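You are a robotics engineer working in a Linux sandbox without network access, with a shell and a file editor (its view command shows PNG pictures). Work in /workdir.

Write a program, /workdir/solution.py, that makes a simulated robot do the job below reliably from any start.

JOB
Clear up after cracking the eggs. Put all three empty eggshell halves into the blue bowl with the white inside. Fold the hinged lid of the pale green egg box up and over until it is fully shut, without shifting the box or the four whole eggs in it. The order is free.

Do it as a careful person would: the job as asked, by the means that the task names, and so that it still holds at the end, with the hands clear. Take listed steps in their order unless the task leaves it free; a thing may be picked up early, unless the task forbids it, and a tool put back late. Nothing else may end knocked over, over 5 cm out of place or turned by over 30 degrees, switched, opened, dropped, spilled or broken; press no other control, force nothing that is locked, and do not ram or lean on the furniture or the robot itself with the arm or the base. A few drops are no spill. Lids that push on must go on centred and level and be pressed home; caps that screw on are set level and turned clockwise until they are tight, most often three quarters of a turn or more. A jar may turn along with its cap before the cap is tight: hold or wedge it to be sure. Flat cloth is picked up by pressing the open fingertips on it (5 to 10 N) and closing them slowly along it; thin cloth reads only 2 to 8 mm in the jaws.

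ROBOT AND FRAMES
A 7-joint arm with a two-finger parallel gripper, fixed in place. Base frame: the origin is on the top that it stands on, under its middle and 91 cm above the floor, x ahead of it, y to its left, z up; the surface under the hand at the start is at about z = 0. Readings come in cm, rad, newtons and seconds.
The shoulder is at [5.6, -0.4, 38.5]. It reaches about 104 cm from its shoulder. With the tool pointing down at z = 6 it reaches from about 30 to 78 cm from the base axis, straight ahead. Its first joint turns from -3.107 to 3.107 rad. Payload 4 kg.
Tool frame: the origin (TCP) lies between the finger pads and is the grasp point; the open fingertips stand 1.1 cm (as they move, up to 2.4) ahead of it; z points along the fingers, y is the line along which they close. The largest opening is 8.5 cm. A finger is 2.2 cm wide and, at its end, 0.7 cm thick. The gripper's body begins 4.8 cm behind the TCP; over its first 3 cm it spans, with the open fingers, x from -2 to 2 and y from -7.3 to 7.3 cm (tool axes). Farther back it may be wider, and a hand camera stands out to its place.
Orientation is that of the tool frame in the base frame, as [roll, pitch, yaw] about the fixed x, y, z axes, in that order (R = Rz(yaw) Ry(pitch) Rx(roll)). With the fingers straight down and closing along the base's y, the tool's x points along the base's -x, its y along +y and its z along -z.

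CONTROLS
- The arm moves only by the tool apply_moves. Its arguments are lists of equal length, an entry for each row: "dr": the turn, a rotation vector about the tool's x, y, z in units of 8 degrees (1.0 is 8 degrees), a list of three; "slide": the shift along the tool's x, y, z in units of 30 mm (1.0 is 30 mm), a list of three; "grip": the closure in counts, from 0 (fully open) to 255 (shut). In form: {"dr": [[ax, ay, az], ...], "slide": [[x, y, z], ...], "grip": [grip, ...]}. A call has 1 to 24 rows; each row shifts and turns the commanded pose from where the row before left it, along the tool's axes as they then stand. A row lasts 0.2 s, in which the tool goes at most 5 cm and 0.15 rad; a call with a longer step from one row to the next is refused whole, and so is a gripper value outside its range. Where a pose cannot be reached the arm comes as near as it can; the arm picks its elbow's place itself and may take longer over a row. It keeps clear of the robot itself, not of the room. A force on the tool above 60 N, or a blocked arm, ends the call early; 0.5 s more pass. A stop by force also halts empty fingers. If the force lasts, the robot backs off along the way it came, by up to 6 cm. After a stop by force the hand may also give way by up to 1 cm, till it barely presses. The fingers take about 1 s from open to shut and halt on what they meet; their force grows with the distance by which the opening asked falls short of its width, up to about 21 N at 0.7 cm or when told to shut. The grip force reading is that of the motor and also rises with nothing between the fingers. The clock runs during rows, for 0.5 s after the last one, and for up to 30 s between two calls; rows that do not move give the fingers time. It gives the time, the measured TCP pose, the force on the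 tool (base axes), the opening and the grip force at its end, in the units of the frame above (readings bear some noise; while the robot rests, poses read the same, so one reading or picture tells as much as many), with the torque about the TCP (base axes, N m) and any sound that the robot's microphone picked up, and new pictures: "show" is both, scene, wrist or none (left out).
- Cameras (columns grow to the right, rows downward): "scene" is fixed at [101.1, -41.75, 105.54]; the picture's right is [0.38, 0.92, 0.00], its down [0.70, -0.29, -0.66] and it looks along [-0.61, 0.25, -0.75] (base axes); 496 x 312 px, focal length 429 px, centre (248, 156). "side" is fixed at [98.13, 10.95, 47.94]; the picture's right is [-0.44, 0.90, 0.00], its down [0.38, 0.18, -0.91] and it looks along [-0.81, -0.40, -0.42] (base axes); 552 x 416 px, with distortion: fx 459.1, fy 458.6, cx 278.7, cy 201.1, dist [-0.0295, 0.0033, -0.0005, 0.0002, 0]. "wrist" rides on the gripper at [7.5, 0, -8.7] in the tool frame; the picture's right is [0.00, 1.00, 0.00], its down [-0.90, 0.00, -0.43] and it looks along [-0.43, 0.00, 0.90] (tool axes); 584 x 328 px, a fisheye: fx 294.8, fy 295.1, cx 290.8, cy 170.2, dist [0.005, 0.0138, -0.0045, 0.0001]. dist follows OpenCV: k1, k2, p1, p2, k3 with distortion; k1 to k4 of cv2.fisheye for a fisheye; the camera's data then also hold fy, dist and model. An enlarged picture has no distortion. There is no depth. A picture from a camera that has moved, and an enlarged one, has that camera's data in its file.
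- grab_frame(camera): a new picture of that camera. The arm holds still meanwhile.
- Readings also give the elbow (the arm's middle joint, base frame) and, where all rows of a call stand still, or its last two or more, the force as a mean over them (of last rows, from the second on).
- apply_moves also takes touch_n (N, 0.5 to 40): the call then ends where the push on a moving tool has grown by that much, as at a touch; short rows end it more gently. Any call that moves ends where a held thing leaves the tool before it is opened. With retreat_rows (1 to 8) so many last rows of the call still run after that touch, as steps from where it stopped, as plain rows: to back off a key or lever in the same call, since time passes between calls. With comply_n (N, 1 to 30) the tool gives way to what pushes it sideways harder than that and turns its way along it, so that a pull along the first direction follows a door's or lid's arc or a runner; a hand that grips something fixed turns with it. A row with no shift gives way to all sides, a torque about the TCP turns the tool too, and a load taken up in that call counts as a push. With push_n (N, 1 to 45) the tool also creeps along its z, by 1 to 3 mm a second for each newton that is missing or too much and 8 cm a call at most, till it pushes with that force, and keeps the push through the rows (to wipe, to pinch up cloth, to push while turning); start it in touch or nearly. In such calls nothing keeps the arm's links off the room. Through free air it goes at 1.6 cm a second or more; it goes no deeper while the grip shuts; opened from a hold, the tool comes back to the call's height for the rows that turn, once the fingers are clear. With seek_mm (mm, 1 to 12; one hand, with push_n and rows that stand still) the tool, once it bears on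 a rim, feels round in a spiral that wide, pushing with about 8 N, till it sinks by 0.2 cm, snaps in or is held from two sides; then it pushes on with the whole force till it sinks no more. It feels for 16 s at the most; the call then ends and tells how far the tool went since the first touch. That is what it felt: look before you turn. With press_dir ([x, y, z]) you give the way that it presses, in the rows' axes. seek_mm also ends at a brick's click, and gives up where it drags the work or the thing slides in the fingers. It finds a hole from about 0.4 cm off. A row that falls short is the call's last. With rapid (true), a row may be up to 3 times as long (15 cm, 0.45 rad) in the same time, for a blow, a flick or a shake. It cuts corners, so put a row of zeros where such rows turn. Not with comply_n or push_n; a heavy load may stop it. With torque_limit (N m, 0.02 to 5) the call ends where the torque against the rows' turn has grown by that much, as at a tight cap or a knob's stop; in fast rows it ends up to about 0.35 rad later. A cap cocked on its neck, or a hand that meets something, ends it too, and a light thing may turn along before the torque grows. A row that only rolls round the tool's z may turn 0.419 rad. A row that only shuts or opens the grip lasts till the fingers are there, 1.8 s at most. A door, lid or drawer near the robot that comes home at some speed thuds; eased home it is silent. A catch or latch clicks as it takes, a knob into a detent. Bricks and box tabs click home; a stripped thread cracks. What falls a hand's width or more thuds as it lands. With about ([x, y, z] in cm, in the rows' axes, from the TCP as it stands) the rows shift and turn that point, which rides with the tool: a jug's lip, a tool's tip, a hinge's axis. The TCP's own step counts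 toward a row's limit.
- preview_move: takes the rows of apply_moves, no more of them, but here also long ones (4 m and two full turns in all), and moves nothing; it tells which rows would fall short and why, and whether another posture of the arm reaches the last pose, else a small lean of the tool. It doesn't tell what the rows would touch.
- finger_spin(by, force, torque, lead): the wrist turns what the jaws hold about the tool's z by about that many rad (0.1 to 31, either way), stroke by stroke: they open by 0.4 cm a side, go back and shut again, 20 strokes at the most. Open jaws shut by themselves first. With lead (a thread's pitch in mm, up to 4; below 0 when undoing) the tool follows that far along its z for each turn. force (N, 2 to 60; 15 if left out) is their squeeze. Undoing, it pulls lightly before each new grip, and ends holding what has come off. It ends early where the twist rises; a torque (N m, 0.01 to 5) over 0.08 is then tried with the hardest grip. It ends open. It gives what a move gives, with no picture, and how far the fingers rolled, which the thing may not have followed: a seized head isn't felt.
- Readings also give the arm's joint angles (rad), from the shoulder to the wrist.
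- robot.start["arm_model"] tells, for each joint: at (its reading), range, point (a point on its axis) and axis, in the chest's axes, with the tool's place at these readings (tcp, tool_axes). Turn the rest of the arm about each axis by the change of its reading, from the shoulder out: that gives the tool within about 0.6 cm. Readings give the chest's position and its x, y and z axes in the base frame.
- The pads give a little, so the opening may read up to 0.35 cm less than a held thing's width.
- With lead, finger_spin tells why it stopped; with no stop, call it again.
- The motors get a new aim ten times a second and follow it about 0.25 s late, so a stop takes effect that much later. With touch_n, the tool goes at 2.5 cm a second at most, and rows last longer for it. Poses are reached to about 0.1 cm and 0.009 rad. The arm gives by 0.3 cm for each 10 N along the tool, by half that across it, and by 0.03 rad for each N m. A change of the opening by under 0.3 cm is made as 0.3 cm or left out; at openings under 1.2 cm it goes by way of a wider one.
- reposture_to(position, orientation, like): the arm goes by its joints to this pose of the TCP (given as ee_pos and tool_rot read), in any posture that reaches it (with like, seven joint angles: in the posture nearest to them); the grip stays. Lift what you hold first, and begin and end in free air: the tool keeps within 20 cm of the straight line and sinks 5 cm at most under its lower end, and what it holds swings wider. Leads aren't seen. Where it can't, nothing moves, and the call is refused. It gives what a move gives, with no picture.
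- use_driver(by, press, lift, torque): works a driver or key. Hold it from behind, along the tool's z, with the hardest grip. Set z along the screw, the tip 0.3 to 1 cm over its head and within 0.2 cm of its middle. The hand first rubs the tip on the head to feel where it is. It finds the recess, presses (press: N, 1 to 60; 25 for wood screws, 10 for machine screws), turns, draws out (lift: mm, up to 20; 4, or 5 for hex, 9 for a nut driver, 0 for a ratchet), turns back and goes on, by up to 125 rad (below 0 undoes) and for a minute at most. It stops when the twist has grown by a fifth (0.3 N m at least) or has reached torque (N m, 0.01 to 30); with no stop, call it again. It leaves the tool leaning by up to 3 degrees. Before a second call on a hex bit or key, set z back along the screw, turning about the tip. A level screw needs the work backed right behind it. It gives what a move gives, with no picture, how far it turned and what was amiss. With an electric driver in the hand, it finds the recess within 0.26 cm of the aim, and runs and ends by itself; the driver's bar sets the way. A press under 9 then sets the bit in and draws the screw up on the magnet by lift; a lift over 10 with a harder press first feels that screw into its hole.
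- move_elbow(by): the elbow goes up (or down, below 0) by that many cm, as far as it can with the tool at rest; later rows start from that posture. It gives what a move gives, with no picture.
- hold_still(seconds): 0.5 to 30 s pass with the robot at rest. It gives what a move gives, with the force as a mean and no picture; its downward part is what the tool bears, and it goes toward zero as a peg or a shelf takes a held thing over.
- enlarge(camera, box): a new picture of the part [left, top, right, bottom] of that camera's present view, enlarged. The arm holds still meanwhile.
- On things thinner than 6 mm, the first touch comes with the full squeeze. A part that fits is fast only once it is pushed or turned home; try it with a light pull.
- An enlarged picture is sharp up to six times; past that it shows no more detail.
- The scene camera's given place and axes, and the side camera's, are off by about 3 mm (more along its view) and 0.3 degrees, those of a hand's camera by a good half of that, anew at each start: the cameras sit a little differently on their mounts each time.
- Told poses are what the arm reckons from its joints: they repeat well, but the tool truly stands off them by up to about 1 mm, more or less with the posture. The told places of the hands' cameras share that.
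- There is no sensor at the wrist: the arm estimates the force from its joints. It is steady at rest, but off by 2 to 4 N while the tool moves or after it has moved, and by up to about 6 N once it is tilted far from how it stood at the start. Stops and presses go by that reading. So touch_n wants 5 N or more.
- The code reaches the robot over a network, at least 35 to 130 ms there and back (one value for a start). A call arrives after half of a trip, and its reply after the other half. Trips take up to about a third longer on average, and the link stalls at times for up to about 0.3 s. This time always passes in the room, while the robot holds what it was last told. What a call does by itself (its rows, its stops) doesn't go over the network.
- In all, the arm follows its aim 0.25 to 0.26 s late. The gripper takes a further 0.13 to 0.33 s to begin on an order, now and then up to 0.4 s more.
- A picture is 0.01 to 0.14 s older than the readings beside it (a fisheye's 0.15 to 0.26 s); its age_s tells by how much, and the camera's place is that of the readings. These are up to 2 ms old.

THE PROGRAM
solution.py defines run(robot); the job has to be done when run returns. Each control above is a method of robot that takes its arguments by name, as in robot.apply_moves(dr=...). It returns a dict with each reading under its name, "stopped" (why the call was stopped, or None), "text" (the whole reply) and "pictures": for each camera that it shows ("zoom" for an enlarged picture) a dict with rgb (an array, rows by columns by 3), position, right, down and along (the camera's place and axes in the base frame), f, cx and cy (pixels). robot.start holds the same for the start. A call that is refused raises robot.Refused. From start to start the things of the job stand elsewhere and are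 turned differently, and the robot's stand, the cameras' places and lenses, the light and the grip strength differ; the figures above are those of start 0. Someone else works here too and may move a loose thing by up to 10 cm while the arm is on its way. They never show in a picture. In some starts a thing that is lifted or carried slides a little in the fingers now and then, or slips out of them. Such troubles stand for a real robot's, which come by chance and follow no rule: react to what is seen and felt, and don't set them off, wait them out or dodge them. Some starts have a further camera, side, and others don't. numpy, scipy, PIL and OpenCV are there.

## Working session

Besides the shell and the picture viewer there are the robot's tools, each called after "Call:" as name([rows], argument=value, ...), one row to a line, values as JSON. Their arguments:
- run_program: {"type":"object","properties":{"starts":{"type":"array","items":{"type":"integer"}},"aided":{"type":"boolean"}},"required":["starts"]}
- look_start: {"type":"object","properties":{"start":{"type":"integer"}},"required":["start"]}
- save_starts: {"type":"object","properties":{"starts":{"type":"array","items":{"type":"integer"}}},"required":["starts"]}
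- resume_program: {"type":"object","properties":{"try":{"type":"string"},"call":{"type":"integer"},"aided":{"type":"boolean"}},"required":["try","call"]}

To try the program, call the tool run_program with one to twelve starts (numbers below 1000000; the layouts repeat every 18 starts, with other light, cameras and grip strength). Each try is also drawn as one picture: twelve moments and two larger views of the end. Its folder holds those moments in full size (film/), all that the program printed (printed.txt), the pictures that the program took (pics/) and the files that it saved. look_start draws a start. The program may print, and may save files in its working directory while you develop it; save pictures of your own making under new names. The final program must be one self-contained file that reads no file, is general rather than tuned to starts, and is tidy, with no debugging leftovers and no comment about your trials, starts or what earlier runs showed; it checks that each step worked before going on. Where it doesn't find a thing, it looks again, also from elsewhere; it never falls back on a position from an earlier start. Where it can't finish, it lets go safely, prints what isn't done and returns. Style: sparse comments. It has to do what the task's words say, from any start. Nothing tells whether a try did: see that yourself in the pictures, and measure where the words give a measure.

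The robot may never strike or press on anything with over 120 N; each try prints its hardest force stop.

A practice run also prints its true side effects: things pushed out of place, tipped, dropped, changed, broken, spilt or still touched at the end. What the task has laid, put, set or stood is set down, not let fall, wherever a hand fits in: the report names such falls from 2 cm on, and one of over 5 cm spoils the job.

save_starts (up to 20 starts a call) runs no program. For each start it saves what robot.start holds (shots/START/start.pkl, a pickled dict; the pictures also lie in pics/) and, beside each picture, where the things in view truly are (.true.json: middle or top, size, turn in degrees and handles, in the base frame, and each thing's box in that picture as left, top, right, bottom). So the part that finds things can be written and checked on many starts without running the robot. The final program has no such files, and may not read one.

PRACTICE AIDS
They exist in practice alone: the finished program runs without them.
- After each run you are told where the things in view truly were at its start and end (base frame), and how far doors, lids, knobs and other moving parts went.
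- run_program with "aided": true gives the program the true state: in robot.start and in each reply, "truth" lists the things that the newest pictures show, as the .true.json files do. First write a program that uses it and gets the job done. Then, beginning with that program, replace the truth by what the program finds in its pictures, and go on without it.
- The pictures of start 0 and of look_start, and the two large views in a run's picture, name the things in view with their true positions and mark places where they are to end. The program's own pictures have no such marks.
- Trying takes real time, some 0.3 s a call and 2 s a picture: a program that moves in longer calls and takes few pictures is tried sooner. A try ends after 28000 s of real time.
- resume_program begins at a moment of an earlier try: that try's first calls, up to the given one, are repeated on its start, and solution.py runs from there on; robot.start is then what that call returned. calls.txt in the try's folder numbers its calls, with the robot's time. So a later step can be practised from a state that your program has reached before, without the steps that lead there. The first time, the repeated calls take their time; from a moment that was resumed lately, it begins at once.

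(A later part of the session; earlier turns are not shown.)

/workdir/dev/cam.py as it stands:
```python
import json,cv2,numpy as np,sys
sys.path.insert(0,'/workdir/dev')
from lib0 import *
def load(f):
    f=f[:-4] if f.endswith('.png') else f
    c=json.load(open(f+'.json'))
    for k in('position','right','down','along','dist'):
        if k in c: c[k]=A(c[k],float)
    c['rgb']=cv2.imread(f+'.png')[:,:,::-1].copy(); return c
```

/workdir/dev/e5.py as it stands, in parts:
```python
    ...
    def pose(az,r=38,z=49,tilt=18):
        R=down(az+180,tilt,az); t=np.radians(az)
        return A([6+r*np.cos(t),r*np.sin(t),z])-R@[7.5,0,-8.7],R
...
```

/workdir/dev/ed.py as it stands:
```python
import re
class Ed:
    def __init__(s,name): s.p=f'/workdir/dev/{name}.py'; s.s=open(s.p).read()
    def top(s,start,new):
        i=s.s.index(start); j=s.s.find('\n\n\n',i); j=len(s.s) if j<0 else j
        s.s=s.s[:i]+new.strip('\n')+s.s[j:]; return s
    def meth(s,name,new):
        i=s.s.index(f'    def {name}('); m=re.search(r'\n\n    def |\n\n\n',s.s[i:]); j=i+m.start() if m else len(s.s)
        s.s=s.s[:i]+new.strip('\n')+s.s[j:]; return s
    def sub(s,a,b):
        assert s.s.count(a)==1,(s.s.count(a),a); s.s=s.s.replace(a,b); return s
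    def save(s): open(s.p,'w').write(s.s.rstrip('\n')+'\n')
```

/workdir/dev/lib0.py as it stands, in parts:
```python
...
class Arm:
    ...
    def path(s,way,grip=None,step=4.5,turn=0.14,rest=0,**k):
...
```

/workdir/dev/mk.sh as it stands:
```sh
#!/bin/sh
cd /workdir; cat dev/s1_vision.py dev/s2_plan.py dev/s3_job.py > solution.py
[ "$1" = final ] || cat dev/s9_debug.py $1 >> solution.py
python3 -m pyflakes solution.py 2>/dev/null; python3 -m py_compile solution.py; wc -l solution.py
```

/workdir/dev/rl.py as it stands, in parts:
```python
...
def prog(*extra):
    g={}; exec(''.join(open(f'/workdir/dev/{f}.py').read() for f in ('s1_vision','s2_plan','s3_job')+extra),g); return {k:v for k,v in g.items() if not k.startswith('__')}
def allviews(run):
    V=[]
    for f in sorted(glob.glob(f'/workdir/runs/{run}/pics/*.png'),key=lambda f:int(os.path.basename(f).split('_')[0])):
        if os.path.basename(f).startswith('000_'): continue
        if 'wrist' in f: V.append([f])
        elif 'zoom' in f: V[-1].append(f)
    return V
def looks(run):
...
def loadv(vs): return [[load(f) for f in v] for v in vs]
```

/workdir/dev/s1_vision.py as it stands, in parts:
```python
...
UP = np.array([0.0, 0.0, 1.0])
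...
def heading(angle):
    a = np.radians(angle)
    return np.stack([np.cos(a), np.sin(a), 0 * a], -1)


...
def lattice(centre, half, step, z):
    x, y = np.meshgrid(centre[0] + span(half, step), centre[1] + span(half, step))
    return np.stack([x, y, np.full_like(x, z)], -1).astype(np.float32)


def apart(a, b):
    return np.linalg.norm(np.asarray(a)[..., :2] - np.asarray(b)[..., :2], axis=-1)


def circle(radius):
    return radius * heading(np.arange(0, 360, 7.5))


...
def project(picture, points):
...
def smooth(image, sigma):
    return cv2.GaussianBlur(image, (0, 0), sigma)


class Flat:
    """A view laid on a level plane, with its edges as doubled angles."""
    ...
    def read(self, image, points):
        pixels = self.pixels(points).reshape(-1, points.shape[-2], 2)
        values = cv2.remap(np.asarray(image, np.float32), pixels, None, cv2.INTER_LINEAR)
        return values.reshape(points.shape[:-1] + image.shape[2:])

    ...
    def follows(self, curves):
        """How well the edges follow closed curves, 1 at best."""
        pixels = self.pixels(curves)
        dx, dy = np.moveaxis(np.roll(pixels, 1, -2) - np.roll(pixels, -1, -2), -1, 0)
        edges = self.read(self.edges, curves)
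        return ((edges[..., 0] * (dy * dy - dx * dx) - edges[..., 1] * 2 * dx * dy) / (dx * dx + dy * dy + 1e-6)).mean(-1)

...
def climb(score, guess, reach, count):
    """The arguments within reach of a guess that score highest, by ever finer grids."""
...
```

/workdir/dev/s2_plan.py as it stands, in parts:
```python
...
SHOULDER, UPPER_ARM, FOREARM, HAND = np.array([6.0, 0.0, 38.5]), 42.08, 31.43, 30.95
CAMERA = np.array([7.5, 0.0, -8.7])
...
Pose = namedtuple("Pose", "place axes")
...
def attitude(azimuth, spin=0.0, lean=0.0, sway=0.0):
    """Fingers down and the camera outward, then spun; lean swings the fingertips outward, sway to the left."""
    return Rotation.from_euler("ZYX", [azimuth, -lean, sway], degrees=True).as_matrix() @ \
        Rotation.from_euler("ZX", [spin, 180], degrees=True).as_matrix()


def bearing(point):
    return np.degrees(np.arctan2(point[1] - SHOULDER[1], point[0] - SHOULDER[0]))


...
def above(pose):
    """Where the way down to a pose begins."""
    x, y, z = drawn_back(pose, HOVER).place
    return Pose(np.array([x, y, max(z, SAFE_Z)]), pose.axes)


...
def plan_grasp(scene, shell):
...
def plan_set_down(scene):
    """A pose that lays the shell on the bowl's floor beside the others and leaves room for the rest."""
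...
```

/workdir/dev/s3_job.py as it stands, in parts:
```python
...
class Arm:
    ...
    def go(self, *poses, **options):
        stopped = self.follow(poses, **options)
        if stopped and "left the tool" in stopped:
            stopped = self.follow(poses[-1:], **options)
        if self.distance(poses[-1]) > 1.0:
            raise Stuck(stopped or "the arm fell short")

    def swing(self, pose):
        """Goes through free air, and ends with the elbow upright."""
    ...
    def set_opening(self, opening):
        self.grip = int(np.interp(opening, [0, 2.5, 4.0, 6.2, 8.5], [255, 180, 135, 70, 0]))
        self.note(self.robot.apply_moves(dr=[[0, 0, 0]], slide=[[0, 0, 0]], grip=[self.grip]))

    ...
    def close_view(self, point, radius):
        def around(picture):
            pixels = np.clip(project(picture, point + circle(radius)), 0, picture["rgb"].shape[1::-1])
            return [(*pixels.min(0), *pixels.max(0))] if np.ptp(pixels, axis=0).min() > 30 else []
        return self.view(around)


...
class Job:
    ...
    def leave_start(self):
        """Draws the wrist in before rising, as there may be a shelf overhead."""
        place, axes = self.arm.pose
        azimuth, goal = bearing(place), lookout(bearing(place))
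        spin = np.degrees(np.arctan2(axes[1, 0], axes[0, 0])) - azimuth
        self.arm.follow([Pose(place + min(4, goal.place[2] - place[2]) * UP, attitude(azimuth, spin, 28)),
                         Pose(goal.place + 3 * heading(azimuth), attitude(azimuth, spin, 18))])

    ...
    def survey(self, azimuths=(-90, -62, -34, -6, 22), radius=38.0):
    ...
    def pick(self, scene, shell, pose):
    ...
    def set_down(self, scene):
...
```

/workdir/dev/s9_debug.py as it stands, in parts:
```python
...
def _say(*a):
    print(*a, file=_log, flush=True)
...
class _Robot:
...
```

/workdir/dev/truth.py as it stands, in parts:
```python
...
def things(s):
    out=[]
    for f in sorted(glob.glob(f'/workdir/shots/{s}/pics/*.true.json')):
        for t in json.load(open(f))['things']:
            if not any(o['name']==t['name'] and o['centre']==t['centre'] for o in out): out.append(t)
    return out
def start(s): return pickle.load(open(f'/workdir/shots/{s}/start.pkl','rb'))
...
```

```bash
cd /workdir; python3 - <<'EOF'
import pickle
for s in (3,21,9,27):
    d=pickle.load(open(f'shots/{s}/start.pkl','rb')); print(s,d['ee_pos'])
EOF
python3 - <<'EOF' > dev/e7.py
import pickle
plans={3:(3.1,2.7),21:(2.9,3.1),9:(2.9,3.1)}
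P={tuple(pickle.load(open(f'/workdir/shots/{s}/start.pkl','rb'))['ee_pos']):p for s,p in plans.items()}
print(f'''

def run(robot):
    P = {P}
    order = P[min(P, key=lambda k: np.linalg.norm(np.subtract(k, robot.start["ee_pos"])))]
    T = {{t["size"][2]: np.array(t["centre"]) for t in robot.start["truth"] if t["name"] == "egg shell"}}
    job = Job(_Robot(robot))
    job.leave_start()
    for n, h in enumerate(order):
        scene = job.survey()
        shell = min(scene.loose, key=lambda s: apart(s, T[h]))
        shell[2] = T[h][2] + h / 2 - 0.3
        job.pick(scene, shell, plan_grasp(scene, shell))
        if n == 0:
            job.set_down(scene)
''')
EOF
dev/mk.sh dev/e7.py
```

```text
3 [49.65, -3.22, 37.72]
21 [55.64, -12.19, 33.35]
9 [28.99, -41.81, 28.85]
27 [24.79, -38.73, 32.57]
761 solution.py
```

Call:
run_program(starts=[3,21,9], aided=true)

```text
start 3: the program ran to its end; ended at 98 s after 83 calls; force stops 0; side effects: egg shell is still touched; picture: runs/019_start3/film.png
truly, at the start (base frame, cm): egg shell middle [43.8, -4.4, 3.7], turned -118.0 degrees; egg bowl middle [15.1, -23.3, 3.4], turned -137.0 degrees; egg shell middle [17.6, 3.5, 1.3], turned 4.0 degrees; egg shell middle [16.1, -5.3, 1.4], turned -83.0 degrees; egg box lid middle [39.8, -24.0, 4.1], turned to 150.0 degrees (shut 0.0, open 150.0); waffle iron lid middle [55.0, 21.5, 19.5], turned to 122.0 degrees (shut 0.0, open 122.0); cutting board middle [51.5, 3.8, 1.1], turned 178.0 degrees; dishcloth middle [49.8, 10.1, 2.8], its own corners [[57.8, 17.1, 2.5], [42.8, 17.8, 2.5], [42.4, 17.2, 3.1], [57.5, 16.9, 3.1]], 53% lying open; egg middle [48.5, -24.0, 3.1], turned -95.0 degrees; egg middle [53.5, -24.0, 3.2], turned -155.0 degrees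; egg box middle [51.0, -24.0, 1.7], turned 90.0 degrees; waffle iron plug middle [76.5, -14.7, 6.2], turned 180.0 degrees; egg middle [48.5, -29.1, 3.2], turned 144.0 degrees; waffle iron cord middle [69.3, 7.4, 0.5]; egg middle [53.4, -29.1, 3.1], turned 85.0 degrees
truly, at the end (base frame, cm): egg shell middle [14.1, -21.2, 2.3], turned -120.0 degrees; egg bowl middle [15.1, -23.3, 3.4], turned -137.0 degrees; egg shell middle [21.3, 3.4, 19.7], turned 4.0 degrees; egg shell middle [16.1, -5.3, 1.4], turned -83.0 degrees; egg box lid middle [39.8, -24.0, 4.1], turned to 150.0 degrees (shut 0.0, open 150.0); batter ladle middle [20.3, 23.5, 3.0], turned -90.0 degrees; paper towel middle [32.9, 23.3, 0.0], its own corners [[38.5, 38.2, 0.0], [23.7, 36.2, 0.0], [27.3, 8.5, 0.0], [42.2, 10.5, 0.0]], 100% lying open; dishcloth middle [49.8, 10.1, 2.8], its own corners [[57.8, 17.1, 2.5], [42.8, 17.8, 2.5], [42.4, 17.2, 3.1], [57.5, 16.9, 3.1]], 53% lying open; cutting board middle [51.5, 3.8, 1.1], turned 178.0 degrees; waffle iron lid middle [55.0, 21.5, 19.5], turned to 122.0 degrees (shut 0.0, open 122.0); egg middle [48.5, -24.0, 3.1], turned -95.0 degrees; egg box middle [51.0, -24.0, 1.7], turned 90.0 degrees
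truly, parts that move: egg box lid turns from 0 (shut) to 150 (open) degrees: 150 at the start, 150 to 150 on the way, 150 at the end; waffle iron lid turns from 0 (shut) to 122 (open) degrees: 122 at the start, 122 to 122 on the way, 122 at the end; cane syrup bottle flip lid turns from 0 (shut) to 150 (open) degrees: -0 at the start, -0 to -0 on the way, -0 at the end; dial turns from 0 (shut) to 355 (open) degrees: 0 at the start, 0 to 0 on the way, 0 at the end

start 21: the program ran to its end; ended at 94 s after 83 calls; force stops 0; side effects: egg shell was pushed out of place; egg shell is still touched; picture: runs/019_start21/film.png
truly, at the start (base frame, cm): egg shell middle [43.8, -4.4, 3.7], turned -118.0 degrees; egg bowl middle [15.1, -23.3, 3.4], turned -137.0 degrees; egg shell middle [17.6, 3.5, 1.3], turned 4.0 degrees; egg shell middle [16.1, -5.3, 1.4], turned -83.0 degrees; egg box lid middle [39.8, -24.0, 4.1], turned to 150.0 degrees (shut 0.0, open 150.0); egg middle [53.5, -24.0, 3.2], turned -155.0 degrees; egg middle [48.5, -24.0, 3.1], turned -95.0 degrees; waffle iron plug middle [76.5, -14.7, 6.2], turned 180.0 degrees; egg box middle [51.0, -24.0, 1.7], turned 90.0 degrees; egg middle [53.4, -29.1, 3.1], turned 85.0 degrees; egg middle [48.5, -29.1, 3.2], turned 144.0 degrees; cutting board middle [51.5, 3.8, 1.1], turned 178.0 degrees; waffle iron lid middle [55.0, 21.5, 19.5], turned to 122.0 degrees (shut 0.0, open 122.0); dishcloth middle [49.8, 10.1, 2.8], its own corners [[57.8, 17.1, 2.5], [42.8, 17.8, 2.5], [42.4, 17.2, 3.1], [57.5, 16.9, 3.1]], 53% lying open; waffle iron cord middle [69.3, 7.4, 0.5]; dial middle [52.0, -42.0, 4.8], turned to 0.0 degrees (shut 0.0, open 355.0)
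truly, at the end (base frame, cm): egg shell middle [14.2, -21.5, 2.2], turned -123.0 degrees; egg bowl middle [15.1, -23.3, 3.4], turned -137.0 degrees; egg shell middle [17.6, 3.5, 1.3], turned 4.0 degrees; egg box lid middle [39.8, -24.0, 4.1], turned to 150.0 degrees (shut 0.0, open 150.0); egg shell middle [43.8, -4.3, 19.4], turned -118.0 degrees; cutting board middle [51.5, 3.8, 1.1], turned 178.0 degrees; dishcloth middle [49.8, 10.1, 2.8], its own corners [[57.8, 17.1, 2.5], [42.8, 17.8, 2.5], [42.4, 17.2, 3.1], [57.5, 16.9, 3.1]], 53% lying open; egg middle [48.5, -24.0, 3.1], turned -95.0 degrees; waffle iron lid middle [55.0, 21.5, 19.5], turned to 122.0 degrees (shut 0.0, open 122.0); egg middle [53.5, -24.0, 3.2], turned -155.0 degrees; egg box middle [51.0, -24.0, 1.7], turned 90.0 degrees; egg middle [48.5, -29.1, 3.2], turned 144.0 degrees; egg middle [53.4, -29.1, 3.1], turned 85.0 degrees; waffle iron cord middle [69.3, 7.4, 0.5]; paper towel middle [32.9, 23.3, 0.0], its own corners [[38.5, 38.2, 0.0], [23.7, 36.2, 0.0], [27.3, 8.5, 0.0], [42.2, 10.5, 0.0]], 100% lying open; waffle iron plug middle [76.5, -14.7, 6.2], turned 180.0 degrees
truly, parts that move: egg box lid turns from 0 (shut) to 150 (open) degrees: 150 at the start, 150 to 150 on the way, 150 at the end; waffle iron lid turns from 0 (shut) to 122 (open) degrees: 122 at the start, 122 to 122 on the way, 122 at the end; dial turns from 0 (shut) to 355 (open) degrees: 0 at the start, 0 to 0 on the way, 0 at the end; cane syrup bottle flip lid turns from 0 (shut) to 150 (open) degrees: -0 at the start, -0 to -0 on the way, -0 at the end

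start 9: the program ran to its end; ended at 96 s after 83 calls; force stops 0; side effects: egg shell was pushed out of place; egg shell is still touched; picture: runs/019_start9/film.png
truly, at the start (base frame, cm): egg shell middle [48.9, -7.7, 3.7], turned -43.0 degrees; egg bowl middle [13.1, -23.6, 3.4], turned 115.0 degrees; egg shell middle [29.7, -17.4, 1.3], turned -82.0 degrees; egg shell middle [26.4, -24.6, 1.4], turned -2.0 degrees; egg box lid middle [34.8, -29.0, 4.1], turned to 150.0 degrees (shut 0.0, open 150.0); cane syrup bottle flip lid middle [15.4, -47.0, 17.1], turned to -0.0 degrees (shut 0.0, open 150.0); measuring jug middle [29.0, -50.0, 7.3], turned 20.0 degrees; cane syrup bottle middle [15.5, -47.0, 8.3], turned -100.0 degrees; kitchen roll middle [19.0, -64.0, 11.5], turned 180.0 degrees; dial middle [47.0, -47.0, 4.8], turned to 0.0 degrees (shut 0.0, open 355.0); egg middle [43.5, -34.1, 3.2], turned 144.0 degrees; egg middle [43.5, -29.0, 3.1], turned -95.0 degrees; kitchen timer middle [47.0, -47.0, 1.7], turned -150.0 degrees; egg middle [48.4, -34.1, 3.1], turned 85.0 degrees; lid middle [44.0, -65.0, 9.5], turned -170.0 degrees; egg box middle [46.0, -29.0, 1.7], turned 90.0 degrees
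truly, at the end (base frame, cm): egg shell middle [11.7, -21.6, 2.2], turned -68.0 degrees; egg bowl middle [13.1, -23.6, 3.4], turned 115.0 degrees; egg shell middle [29.7, -17.4, 1.3], turned -82.0 degrees; egg box lid middle [34.8, -29.0, 4.1], turned to 150.0 degrees (shut 0.0, open 150.0); egg shell middle [49.0, -7.6, 19.3], turned -43.0 degrees; cutting board middle [46.5, -1.2, 1.1], turned 178.0 degrees; dishcloth middle [44.8, 5.1, 2.8], its own corners [[52.8, 12.1, 2.5], [37.8, 12.8, 2.5], [37.4, 12.2, 3.1], [52.5, 11.9, 3.1]], 53% lying open; waffle iron lid middle [50.0, 16.5, 19.5], turned to 122.0 degrees (shut 0.0, open 122.0); waffle iron cord middle [64.3, 2.4, 0.5]; egg middle [48.5, -29.0, 3.2], turned -155.0 degrees; egg middle [43.5, -29.0, 3.1], turned -95.0 degrees; egg box middle [46.0, -29.0, 1.7], turned 90.0 degrees; waffle iron plug middle [71.5, -19.7, 6.2], turned 180.0 degrees; egg middle [48.4, -34.1, 3.1], turned 85.0 degrees; egg middle [43.5, -34.1, 3.2], turned 144.0 degrees; paper towel middle [27.9, 18.3, 0.0], its own corners [[33.5, 33.2, 0.0], [18.7, 31.2, 0.0], [22.3, 3.5, 0.0], [37.2, 5.5, 0.0]], 100% lying open
truly, parts that move: egg box lid turns from 0 (shut) to 150 (open) degrees: 150 at the start, 150 to 150 on the way, 150 at the end; cane syrup bottle flip lid turns from 0 (shut) to 150 (open) degrees: -0 at the start, -0 to -0 on the way, -0 at the end; dial turns from 0 (shut) to 355 (open) degrees: 0 at the start, 0 to 0 on the way, 0 at the end; waffle iron lid turns from 0 (shut) to 122 (open) degrees: 122 at the start, 122 to 122 on the way, 122 at the end
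```

```bash
cd /workdir
python3 - <<'EOF' > dev/e7.py
import pickle
plans={3:(2.7,2.9,3.1),21:(2.9,2.7,3.1),9:(2.7,3.1,2.9)}
P={tuple(pickle.load(open(f'/workdir/shots/{s}/start.pkl','rb'))['ee_pos']):p for s,p in plans.items()}
print(f'''

def run(robot):
    P = {P}
    order = P[min(P, key=lambda k: np.linalg.norm(np.subtract(k, robot.start["ee_pos"])))]
    T = {{t["size"][2]: np.array(t["centre"]) for t in robot.start["truth"] if t["name"] == "egg shell"}}
    job = Job(_Robot(robot))
    job.leave_start()
    for n, h in enumerate(order):
        scene = job.survey()
        shell = min(scene.loose, key=lambda s: apart(s, T[h]))
        shell[2] = T[h][2] + h / 2 - 0.3
        job.pick(scene, shell, plan_grasp(scene, shell))
        job.set_down(scene)
    job.survey()
''')
EOF
dev/mk.sh dev/e7.py
```

```text
761 solution.py
```

Call:
run_program(starts=[3,21,9], aided=true)

```text
start 3: the program ran to its end; ended at 191 s after 163 calls; force stops 0; side effects: egg shell was pushed out of place; picture: runs/020_start3/film.png
truly, at the start (base frame, cm): egg shell middle [43.8, -4.4, 3.7], turned -118.0 degrees; egg bowl middle [15.1, -23.3, 3.4], turned -137.0 degrees; egg shell middle [17.6, 3.5, 1.3], turned 4.0 degrees; egg shell middle [16.1, -5.3, 1.4], turned -83.0 degrees; egg box lid middle [39.8, -24.0, 4.1], turned to 150.0 degrees (shut 0.0, open 150.0); waffle iron lid middle [55.0, 21.5, 19.5], turned to 122.0 degrees (shut 0.0, open 122.0); cutting board middle [51.5, 3.8, 1.1], turned 178.0 degrees; dishcloth middle [49.8, 10.1, 2.8], its own corners [[57.8, 17.1, 2.5], [42.8, 17.8, 2.5], [42.4, 17.2, 3.1], [57.5, 16.9, 3.1]], 53% lying open; egg middle [48.5, -24.0, 3.1], turned -95.0 degrees; egg middle [53.5, -24.0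, 3.2], turned -155.0 degrees; egg box middle [51.0, -24.0, 1.7], turned 90.0 degrees; waffle iron plug middle [76.5, -14.7, 6.2], turned 180.0 degrees; egg middle [48.5, -29.1, 3.2], turned 144.0 degrees; waffle iron cord middle [69.3, 7.4, 0.5]; egg middle [53.4, -29.1, 3.1], turned 85.0 degrees
truly, at the end (base frame, cm): egg shell middle [17.1, -23.7, 2.2], turned 117.0 degrees; egg bowl middle [15.1, -23.3, 3.4], turned -137.0 degrees; egg shell middle [14.2, -21.3, 2.2], turned -64.0 degrees; egg box lid middle [39.8, -24.0, 4.1], turned to 150.0 degrees (shut 0.0, open 150.0); waffle iron lid middle [55.0, 21.5, 19.5], turned to 122.0 degrees (shut 0.0, open 122.0); dishcloth middle [49.8, 10.1, 2.8], its own corners [[57.8, 17.1, 2.5], [42.8, 17.8, 2.5], [42.4, 17.2, 3.1], [57.5, 16.9, 3.1]], 53% lying open; paper towel middle [32.9, 23.3, 0.0], its own corners [[38.5, 38.2, 0.0], [23.7, 36.2, 0.0], [27.3, 8.5, 0.0], [42.2, 10.5, 0.0]], 100% lying open; batter ladle middle [20.3, 23.5, 3.0], turned -90.0 degrees; cutting board middle [51.5, 3.8, 1.1], turned 178.0 degrees
truly, parts that move: egg box lid turns from 0 (shut) to 150 (open) degrees: 150 at the start, 150 to 150 on the way, 150 at the end; waffle iron lid turns from 0 (shut) to 122 (open) degrees: 122 at the start, 122 to 122 on the way, 122 at the end; cane syrup bottle flip lid turns from 0 (shut) to 150 (open) degrees: -0 at the start, -0 to -0 on the way, -0 at the end; dial turns from 0 (shut) to 355 (open) degrees: 0 at the start, 0 to 0 on the way, 0 at the end

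start 21: the program ran to its end; ended at 189 s after 165 calls; force stops 0; side effects: egg shell was pushed out of place; picture: runs/020_start21/film.png
truly, at the start (base frame, cm): egg shell middle [43.8, -4.4, 3.7], turned -118.0 degrees; egg bowl middle [15.1, -23.3, 3.4], turned -137.0 degrees; egg shell middle [17.6, 3.5, 1.3], turned 4.0 degrees; egg shell middle [16.1, -5.3, 1.4], turned -83.0 degrees; egg box lid middle [39.8, -24.0, 4.1], turned to 150.0 degrees (shut 0.0, open 150.0); egg middle [53.5, -24.0, 3.2], turned -155.0 degrees; egg middle [48.5, -24.0, 3.1], turned -95.0 degrees; waffle iron plug middle [76.5, -14.7, 6.2], turned 180.0 degrees; egg box middle [51.0, -24.0, 1.7], turned 90.0 degrees; egg middle [53.4, -29.1, 3.1], turned 85.0 degrees; egg middle [48.5, -29.1, 3.2], turned 144.0 degrees; cutting board middle [51.5, 3.8, 1.1], turned 178.0 degrees; waffle iron lid middle [55.0, 21.5, 19.5], turned to 122.0 degrees (shut 0.0, open 122.0); dishcloth middle [49.8, 10.1, 2.8], its own corners [[57.8, 17.1, 2.5], [42.8, 17.8, 2.5], [42.4, 17.2, 3.1], [57.5, 16.9, 3.1]], 53% lying open; waffle iron cord middle [69.3, 7.4, 0.5]; dial middle [52.0, -42.0, 4.8], turned to 0.0 degrees (shut 0.0, open 355.0)
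truly, at the end (base frame, cm): egg shell middle [14.3, -21.4, 2.2], turned -124.0 degrees; egg bowl middle [15.1, -23.3, 3.4], turned -137.0 degrees; egg shell middle [17.5, -23.1, 2.2], turned 159.0 degrees; egg box lid middle [39.8, -24.0, 4.1], turned to 150.0 degrees (shut 0.0, open 150.0); waffle iron lid middle [55.0, 21.5, 19.5], turned to 122.0 degrees (shut 0.0, open 122.0); dishcloth middle [49.8, 10.1, 2.8], its own corners [[57.8, 17.1, 2.5], [42.8, 17.8, 2.5], [42.4, 17.2, 3.1], [57.5, 16.9, 3.1]], 53% lying open; paper towel middle [32.9, 23.3, 0.0], its own corners [[38.5, 38.2, 0.0], [23.7, 36.2, 0.0], [27.3, 8.5, 0.0], [42.2, 10.5, 0.0]], 100% lying open; batter ladle middle [20.3, 23.5, 3.0], turned -90.0 degrees; cutting board middle [51.5, 3.8, 1.1], turned 178.0 degrees
truly, parts that move: egg box lid turns from 0 (shut) to 150 (open) degrees: 150 at the start, 150 to 150 on the way, 150 at the end; waffle iron lid turns from 0 (shut) to 122 (open) degrees: 122 at the start, 122 to 122 on the way, 122 at the end; dial turns from 0 (shut) to 355 (open) degrees: 0 at the start, 0 to 0 on the way, 0 at the end; cane syrup bottle flip lid turns from 0 (shut) to 150 (open) degrees: -0 at the start, -0 to -0 on the way, -0 at the end

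start 9: the program ran to its end; ended at 189 s after 163 calls; force stops 0; side effects: none; picture: runs/020_start9/film.png
truly, at the start (base frame, cm): egg shell middle [48.9, -7.7, 3.7], turned -43.0 degrees; egg bowl middle [13.1, -23.6, 3.4], turned 115.0 degrees; egg shell middle [29.7, -17.4, 1.3], turned -82.0 degrees; egg shell middle [26.4, -24.6, 1.4], turned -2.0 degrees; egg box lid middle [34.8, -29.0, 4.1], turned to 150.0 degrees (shut 0.0, open 150.0); cane syrup bottle flip lid middle [15.4, -47.0, 17.1], turned to -0.0 degrees (shut 0.0, open 150.0); measuring jug middle [29.0, -50.0, 7.3], turned 20.0 degrees; cane syrup bottle middle [15.5, -47.0, 8.3], turned -100.0 degrees; kitchen roll middle [19.0, -64.0, 11.5], turned 180.0 degrees; dial middle [47.0, -47.0, 4.8], turned to 0.0 degrees (shut 0.0, open 355.0); egg middle [43.5, -34.1, 3.2], turned 144.0 degrees; egg middle [43.5, -29.0, 3.1], turned -95.0 degrees; kitchen timer middle [47.0, -47.0, 1.7], turned -150.0 degrees; egg middle [48.4, -34.1, 3.1], turned 85.0 degrees; lid middle [44.0, -65.0, 9.5], turned -170.0 degrees; egg box middle [46.0, -29.0, 1.7], turned 90.0 degrees
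truly, at the end (base frame, cm): egg shell middle [15.0, -23.0, 2.4], turned 152.0 degrees; egg bowl middle [13.1, -23.6, 3.4], turned 115.0 degrees; egg shell middle [11.5, -22.1, 2.1], turned -63.0 degrees; egg shell middle [12.7, -25.7, 2.3], turned 67.0 degrees; egg box lid middle [34.8, -29.0, 4.1], turned to 150.0 degrees (shut 0.0, open 150.0); waffle iron lid middle [50.0, 16.5, 19.5], turned to 122.0 degrees (shut 0.0, open 122.0); dishcloth middle [44.8, 5.1, 2.8], its own corners [[52.8, 12.1, 2.5], [37.8, 12.8, 2.5], [37.4, 12.2, 3.1], [52.5, 11.9, 3.1]], 53% lying open; paper towel middle [27.9, 18.3, 0.0], its own corners [[33.5, 33.2, 0.0], [18.7, 31.2, 0.0], [22.3, 3.5, 0.0], [37.2, 5.5, 0.0]], 100% lying open; cutting board middle [46.5, -1.2, 1.1], turned 178.0 degrees; batter ladle middle [15.3, 18.5, 3.0], turned -90.0 degrees; waffle iron middle [50.0, 39.5, 4.7], turned 180.0 degrees
truly, parts that move: egg box lid turns from 0 (shut) to 150 (open) degrees: 150 at the start, 150 to 150 on the way, 150 at the end; cane syrup bottle flip lid turns from 0 (shut) to 150 (open) degrees: -0 at the start, -0 to -0 on the way, -0 at the end; dial turns from 0 (shut) to 355 (open) degrees: 0 at the start, 0 to 0 on the way, 0 at the end; waffle iron lid turns from 0 (shut) to 122 (open) degrees: 122 at the start, 122 to 122 on the way, 122 at the end
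```

```bash
cd /workdir
cd dev; cat > t5.py <<'EOF'
from rl import *
import cv2
globals().update(prog())
tiles={2.7:[],2.9:[],3.1:[]}
import truth
for run in ['011_start0','011_start9','011_start15','011_start3','011_start16','011_start7']:
    s=int(run.split('start')[1])
    T=[t for t in truth.things(s) if t['name']=='egg shell'] if isinstance(truth.things(s),list) else None
    for k,v,t in looks(run):
        if k=='find_shells':
            view=loadv(v)[0]; z=view[-1]
            for sh in T:
                p=project(z,np.array(sh['centre']))
                if np.linalg.norm(p-np.array(z['rgb'].shape[1::-1])/2)<0.15*z['rgb'].shape[0]:
                    c=np.array(sh['centre']); px=project(z,c+circle(3.0)); lo=px.min(0).astype(int).clip(0); hi=px.max(0).astype(int)
                    im=cv2.resize(z['rgb'][lo[1]:hi[1],lo[0]:hi[0]],(260,260),interpolation=cv2.INTER_CUBIC)
                    tiles[sh['size'][2]].append(im); print(run,sh['size'][2],sh['yaw'],z['rgb'].shape,hi-lo)
n=max(map(len,tiles.values()))
rows=[np.hstack(v+[np.zeros((260,260,3),np.uint8)]*(n-len(v))) for v in tiles.values()]
cv2.imwrite('v.png',np.vstack(rows)[...,::-1])
EOF
cat truth.py; python3 t5.py
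```

```text
import json,pickle,glob,numpy as np
def things(s):
    out=[]
    for f in sorted(glob.glob(f'/workdir/shots/{s}/pics/*.true.json')):
        for t in json.load(open(f))['things']:
            if not any(o['name']==t['name'] and o['centre']==t['centre'] for o in out): out.append(t)
    return out
def start(s): return pickle.load(open(f'/workdir/shots/{s}/start.pkl','rb'))
if __name__=='__main__':
  for s in range(18):
    d=start(s)
    print('==',s,d['ee_pos'],d['tool_rot'],list(d['pictures']), d['pictures']['scene']['position'], d['pictures']['scene']['rgb'].shape,d['pictures']['wrist']['rgb'].shape, d['pictures']['wrist']['f'])
    for t in sorted(things(s),key=lambda t:t['name']):
        if t['name'] in('egg','dial','cane syrup bottle flip lid'): continue
        print('  ',t['name'],t['centre'],t.get('size',''),t.get('yaw',''),t.get('tilt',''),t.get('foot_top_z',''),*( [t['handles'],t['axis'],t['pivot'],t['now'],t['shut_open']] if 'pivot' in t else []))
011_start0 3.1 89.0 (584, 584, 3) [311 293]
011_start0 2.7 98.0 (584, 584, 3) [318 265]
011_start0 2.9 -18.0 (584, 584, 3) [313 296]
011_start9 3.1 -43.0 (584, 584, 3) [316 296]
011_start9 2.7 -82.0 (584, 584, 3) [321 302]
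011_start9 2.9 -2.0 (584, 584, 3) [316 297]
011_start15 3.1 93.0 (584, 584, 3) [317 296]
011_start15 2.7 109.0 (584, 584, 3) [325 233]
011_start15 2.9 138.0 (584, 584, 3) [313 292]
011_start3 2.9 -83.0 (584, 584, 3) [320 235]
011_start3 3.1 -118.0 (584, 584, 3) [308 292]
011_start3 2.7 4.0 (584, 584, 3) [325 233]
011_start16 3.1 -83.0 (584, 584, 3) [317 298]
011_start16 2.9 150.0 (584, 584, 3) [317 252]
011_start16 2.7 22.0 (584, 584, 3) [315 296]
011_start7 2.9 70.0 (584, 584, 3) [322 301]
011_start7 3.1 49.0 (584, 584, 3) [321 288]
011_start7 2.7 -41.0 (584, 584, 3) [323 295]
```

View /workdir/dev/v.png

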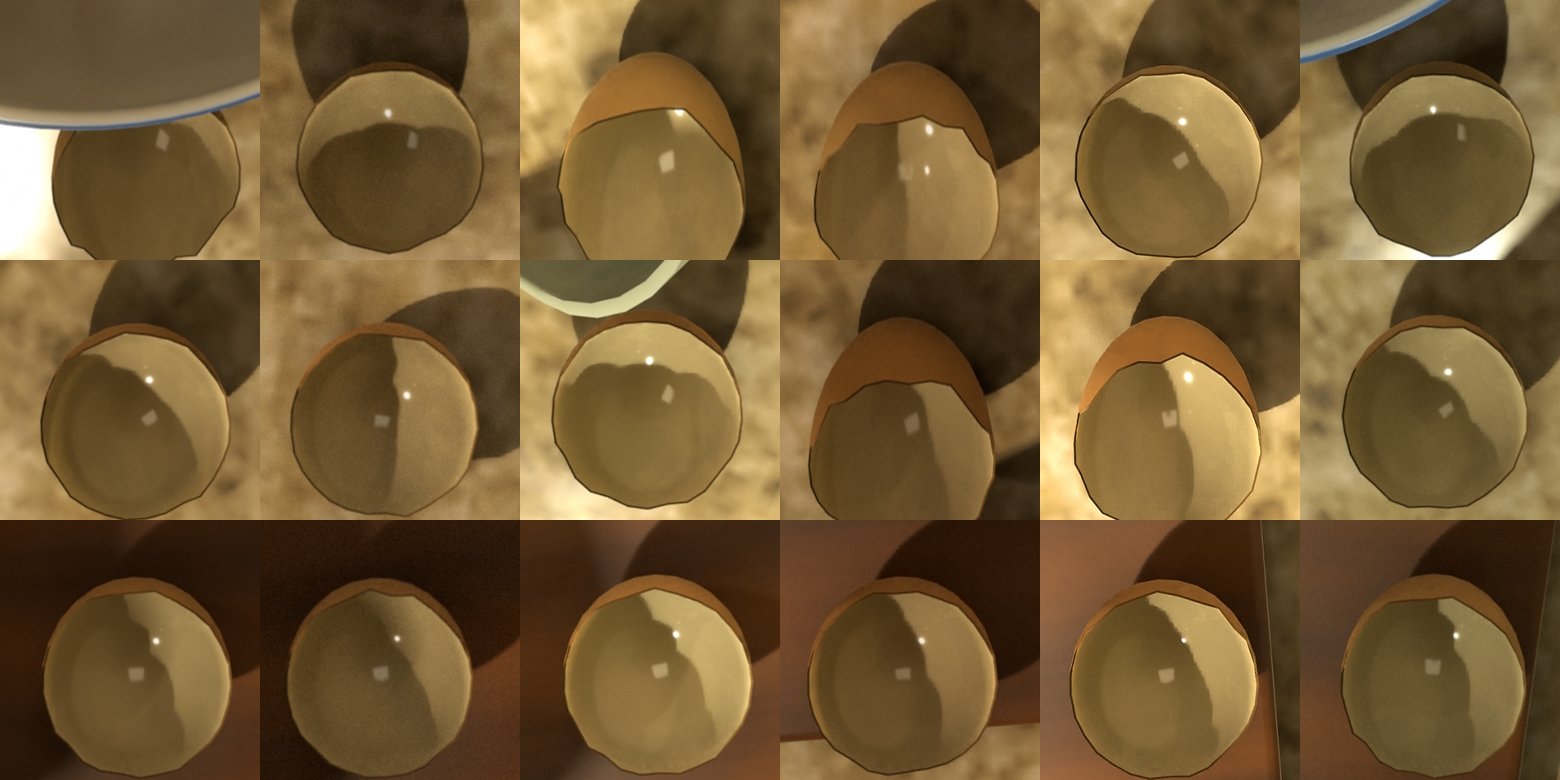

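```bash
cd /workdir/dev; nproc; cat > t6.py <<'EOF'
from rl import *
import cv2,truth,pickle
from multiprocessing import Pool
globals().update(prog())
def ground(views,shell):
    flats=[Flat(v,shell,8,0.07,0.0) for v in views]
    grains=[(smooth(f.colour.mean(-1),1.5)-smooth(f.colour.mean(-1),5)).clip(-.05,.05) for f in flats]
    pts=lattice(shell,6,0.1,0)
    out={}
    for i in range(len(flats)):
        for j in range(i+1,len(flats)):
            a,b=flats[i],flats[j]
            m=(a.read(a.seen,pts)>.99)&(b.read(b.seen,pts)>.99)&(apart(pts,shell)>3)
            zs=np.arange(-1.2,1.21,.04)
            c=[ (a.read(grains[i],pts+np.float32(z*UP))*b.read(grains[j],pts+np.float32(z*UP)))[m].mean() if m.any() else 0 for z in zs]
            out[i,j]=(zs[np.argmax(c)],max(c)*1e4)
    return out
def job(run):
    s=int(run.split('start')[1])
    T={t['size'][2]:np.array(t['centre']) for t in truth.things(s) if t['name']=='egg shell'}
    V=loadv(allviews(run)[:5]); txt=run+'\n'
    for h in (2.7,2.9):
        if h not in T: continue
        c=T[h].copy(); c[2]=h-.3
        near=[Flat(v,c,3.5,0.05,c[2]) for v in V]
        g=ground(V,c)
        txt+=f' {h} '
        for (i,j),(z0,q) in g.items():
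            if j-i>2: continue
            pair=[near[i],near[j]]
            m=climb(lambda tr: sum(f.follows(tr[:,None]+circle(2.0)) for f in pair),c,(.4,.4,1),9)
            fit=min(f.follows(m+circle(2.0)) for f in pair)
            if fit>.4: txt+=f'({i}{j}) {m[2]:.2f}{-z0:+.2f}={m[2]-z0:.2f} [{fit:.2f} {q:.0f}] '
        txt+='\n'
    return txt
runs=['005_start0','005_start1','005_start7','005_start9','005_start15','005_start35','011_start3','011_start16','019_start21','010_start2','010_start5','010_start8','010_start11']
for t in Pool(4).map(job,runs): print(t,end='')
EOF
time python3 t6.py
```

```text
2
005_start0
 2.7 (01) 3.23-0.56=2.66 [0.79 7] (02) 3.15-0.48=2.67 [0.76 7] (12) 3.15-0.48=2.67 [0.83 8] (13) 3.11-0.44=2.67 [0.77 7] (23) 3.15-0.48=2.67 [0.81 10] (34) 2.90-0.32=2.58 [0.40 9] 
 2.9 (23) 3.60-0.48=3.12 [0.65 11] 
005_start1
 2.7 (01) 2.65+0.12=2.77 [0.74 8] (02) 2.58+0.16=2.73 [0.75 8] (12) 2.74+0.20=2.94 [0.78 13] (13) 2.61+0.16=2.77 [0.74 8] (23) 2.78+0.08=2.85 [0.75 9] 
 2.9 (01) 3.01+0.12=3.13 [0.56 7] (02) 2.83+0.16=2.98 [0.57 8] (12) 2.88+0.20=3.07 [0.77 9] (13) 2.81+0.16=2.97 [0.75 9] (23) 3.01+0.04=3.05 [0.76 12] (24) 2.95-0.00=2.95 [0.78 10] (34) 2.70-0.00=2.70 [0.78 11] 
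005_start7
 2.7 (01) 2.44+0.48=2.92 [0.76 11] 
 2.9 (01) 2.55+0.48=3.03 [0.80 11] 
005_start9
 2.7 (12) 2.69+0.12=2.81 [0.72 9] (13) 2.44+0.28=2.72 [0.56 5] (23) 2.28+0.44=2.71 [0.59 8] 
 2.9 (12) 2.92+0.08=3.00 [0.77 11] 
005_start15
 2.7 (12) 2.74+0.08=2.82 [0.87 11] (13) 2.75+0.04=2.79 [0.85 9] (23) 2.85-0.00=2.85 [0.86 10] (24) 2.71-0.00=2.71 [0.61 8] (34) 2.75-0.04=2.71 [0.63 8] 
 2.9 (12) 3.12-0.08=3.04 [0.58 8] (13) 3.04-0.04=3.00 [0.57 6] (23) 3.06-0.04=3.02 [0.78 9] 
005_start35
 2.7 (12) 2.85-0.00=2.85 [0.68 10] 
 2.9 (01) 2.74+0.32=3.06 [0.77 11] (02) 2.79+0.16=2.95 [0.75 6] (12) 2.88+0.04=2.91 [0.79 7] 
011_start3
 2.7 (01) 3.06-0.24=2.82 [0.66 12] (02) 2.94-0.24=2.70 [0.66 10] (12) 2.88-0.24=2.63 [0.73 11] (13) 2.86-0.16=2.70 [0.74 5] (23) 2.96-0.12=2.84 [0.78 5] 
 2.9 (01) 3.18-0.28=2.89 [0.75 13] (02) 3.10-0.24=2.86 [0.74 12] (12) 3.02-0.24=2.78 [0.78 13] (13) 3.06-0.24=2.82 [0.78 8] (23) 2.96-0.20=2.76 [0.81 9] (24) 3.06-0.12=2.94 [0.72 8] (34) 3.14-0.12=3.02 [0.75 6] 
011_start16
 2.7 (23) 3.23-0.24=2.98 [0.67 9] 
 2.9 (01) 3.00-0.04=2.96 [0.68 3] (02) 3.06-0.16=2.90 [0.67 7] (12) 3.25-0.32=2.93 [0.80 5] (13) 3.31-0.28=3.03 [0.66 4] (23) 3.14-0.24=2.90 [0.74 9] (24) 3.06-0.20=2.86 [0.68 7] (34) 3.08-0.12=2.95 [0.77 11] 
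019_start21
 2.7 (01) 2.70+0.04=2.74 [0.68 12] (02) 2.30+0.36=2.66 [0.69 11] (12) 2.19+0.56=2.75 [0.70 11] (13) 2.26+0.40=2.66 [0.69 5] (23) 2.44+0.28=2.72 [0.78 5] 
 2.9 (01) 2.80+0.04=2.84 [0.77 13] (02) 2.46+0.36=2.82 [0.77 13] (12) 2.23+0.56=2.78 [0.76 12] (13) 2.39+0.40=2.79 [0.78 9] (23) 2.58+0.36=2.93 [0.80 9] (24) 2.70+0.28=2.98 [0.73 8] (34) 2.83+0.16=2.98 [0.75 6] 
010_start2
 2.7 
 2.9 
010_start5
 2.7 
 2.9 
010_start8
 2.7 
 2.9 
010_start11
 2.7 
 2.9 
real	0m9.344s
user	0m16.466s
sys	0m0.711s
```

```bash
cd /workdir/dev; cat > t7.py <<'EOF'
from rl import *
import cv2,truth
globals().update(prog())
rows=[]
for run in ['005_start0','005_start1','005_start9','005_start15','011_start3','011_start16']:
    s=int(run.split('start')[1])
    T={t['size'][2]:np.array(t['centre']) for t in truth.things(s) if t['name']=='egg shell'}
    V=loadv(allviews(run)[:5]); row=[]
    for h in (2.7,2.9):
        c=T[h]
        for v in V:
            im=np.zeros((150,150,3),np.uint8)
            for z in v:
                px=project(z,c); r=3.0*z['f']/np.linalg.norm(c-z['position'])
                if (px>r*.7).all() and (px<np.array(z['rgb'].shape[1::-1])-r*.7).all():
                    M=np.array([[r/75,0,px[0]-r],[0,r/75,px[1]-r]],np.float32)
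                    im=cv2.warpAffine(z['rgb'],M,(150,150),flags=cv2.INTER_CUBIC|cv2.WARP_INVERSE_MAP)
            row.append(im)
    rows.append(np.hstack(row))
cv2.imwrite('v.png',np.vstack(rows)[...,::-1])
EOF
python3 t7.py
```

```text
(no output)
```

View /workdir/dev/v.png

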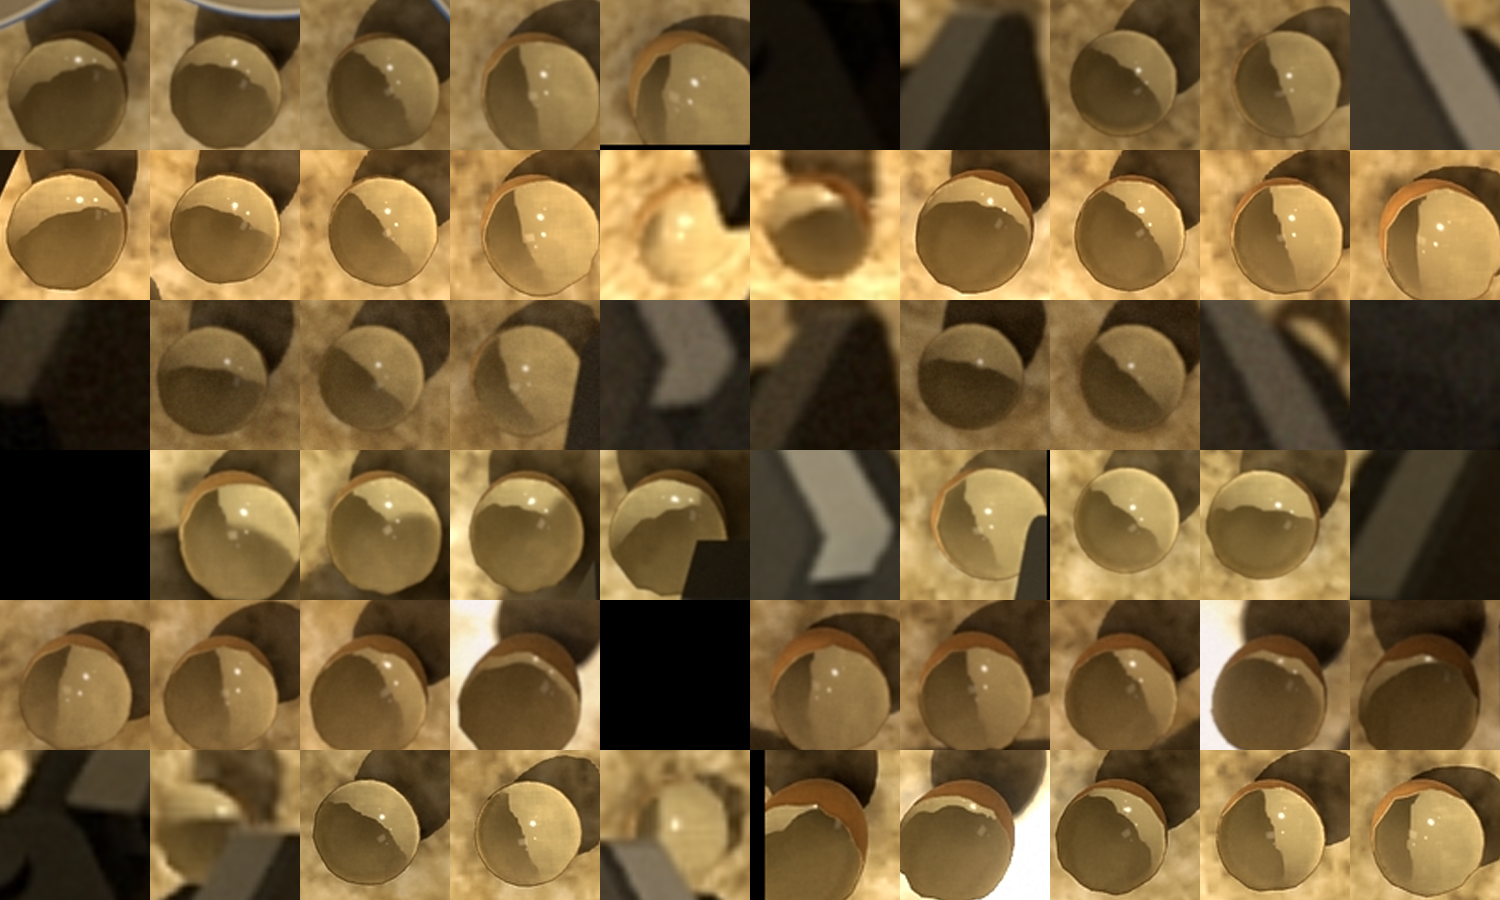

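```bash
cd /workdir; python3 - <<'EOF'
import sys; sys.path.insert(0,'dev')
from ed import Ed
e=Ed('s2_plan')
e.top('def lookout(','''
def lookout(azimuth, target=None):
    """A pose high over everything, with the camera looking down; the fingers stay out of its sight of a target."""
    eye = SHOULDER * [1, 1, 0] + 38 * heading(azimuth) + 49 * UP
    inward = 0 if target is None else np.degrees(np.arctan2((eye - target) @ heading(azimuth), eye[2]))
    axes = attitude(azimuth, lean=np.clip(23 - inward, -8, 18))
    return Pose(eye - axes @ CAMERA, axes)
''').save()
Ed('s3_job').sub('def survey(self, azimuths=(-90, -62, -34, -6, 22), radius=38.0):','def survey(self, azimuths=(-90, -62, -34, -6, 22)):').sub('lookout(azimuth, radius)','lookout(azimuth)').save()
EOF
cat > dev/e7.py <<'EOF'


def run(robot):
    T = {t["size"][2]: np.array(t["centre"]) for t in robot.start["truth"] if t["name"] == "egg shell"}
    job = Job(_Robot(robot))
    arm = job.arm
    job.leave_start()
    scene = job.survey()
    for shell in sorted(scene.loose, key=lambda s: s[2])[:2]:
        for off in (-40, -20, 0, 20, 40):
            arm.swing(lookout(bearing(shell) + off, shell))
            arm.close_view(shell, 7)
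        _say("  = inspect", shell)
    shell = scene.loose[int(abs(robot.start["ee_pos"][0]) * 100) % len(scene.loose)]
    job.pick(scene, shell, plan_grasp(scene, shell))
    goal = above(plan_set_down(scene))
    mid = Pose(0.55 * arm.pose.place + 0.45 * goal.place, arm.pose.axes)
    if apart(mid.place, scene.bowl) > 10:
        arm.go(mid)
    arm.set_opening(5.5)
    job.survey()
EOF
dev/mk.sh dev/e7.py
```

```text
768 solution.py
```

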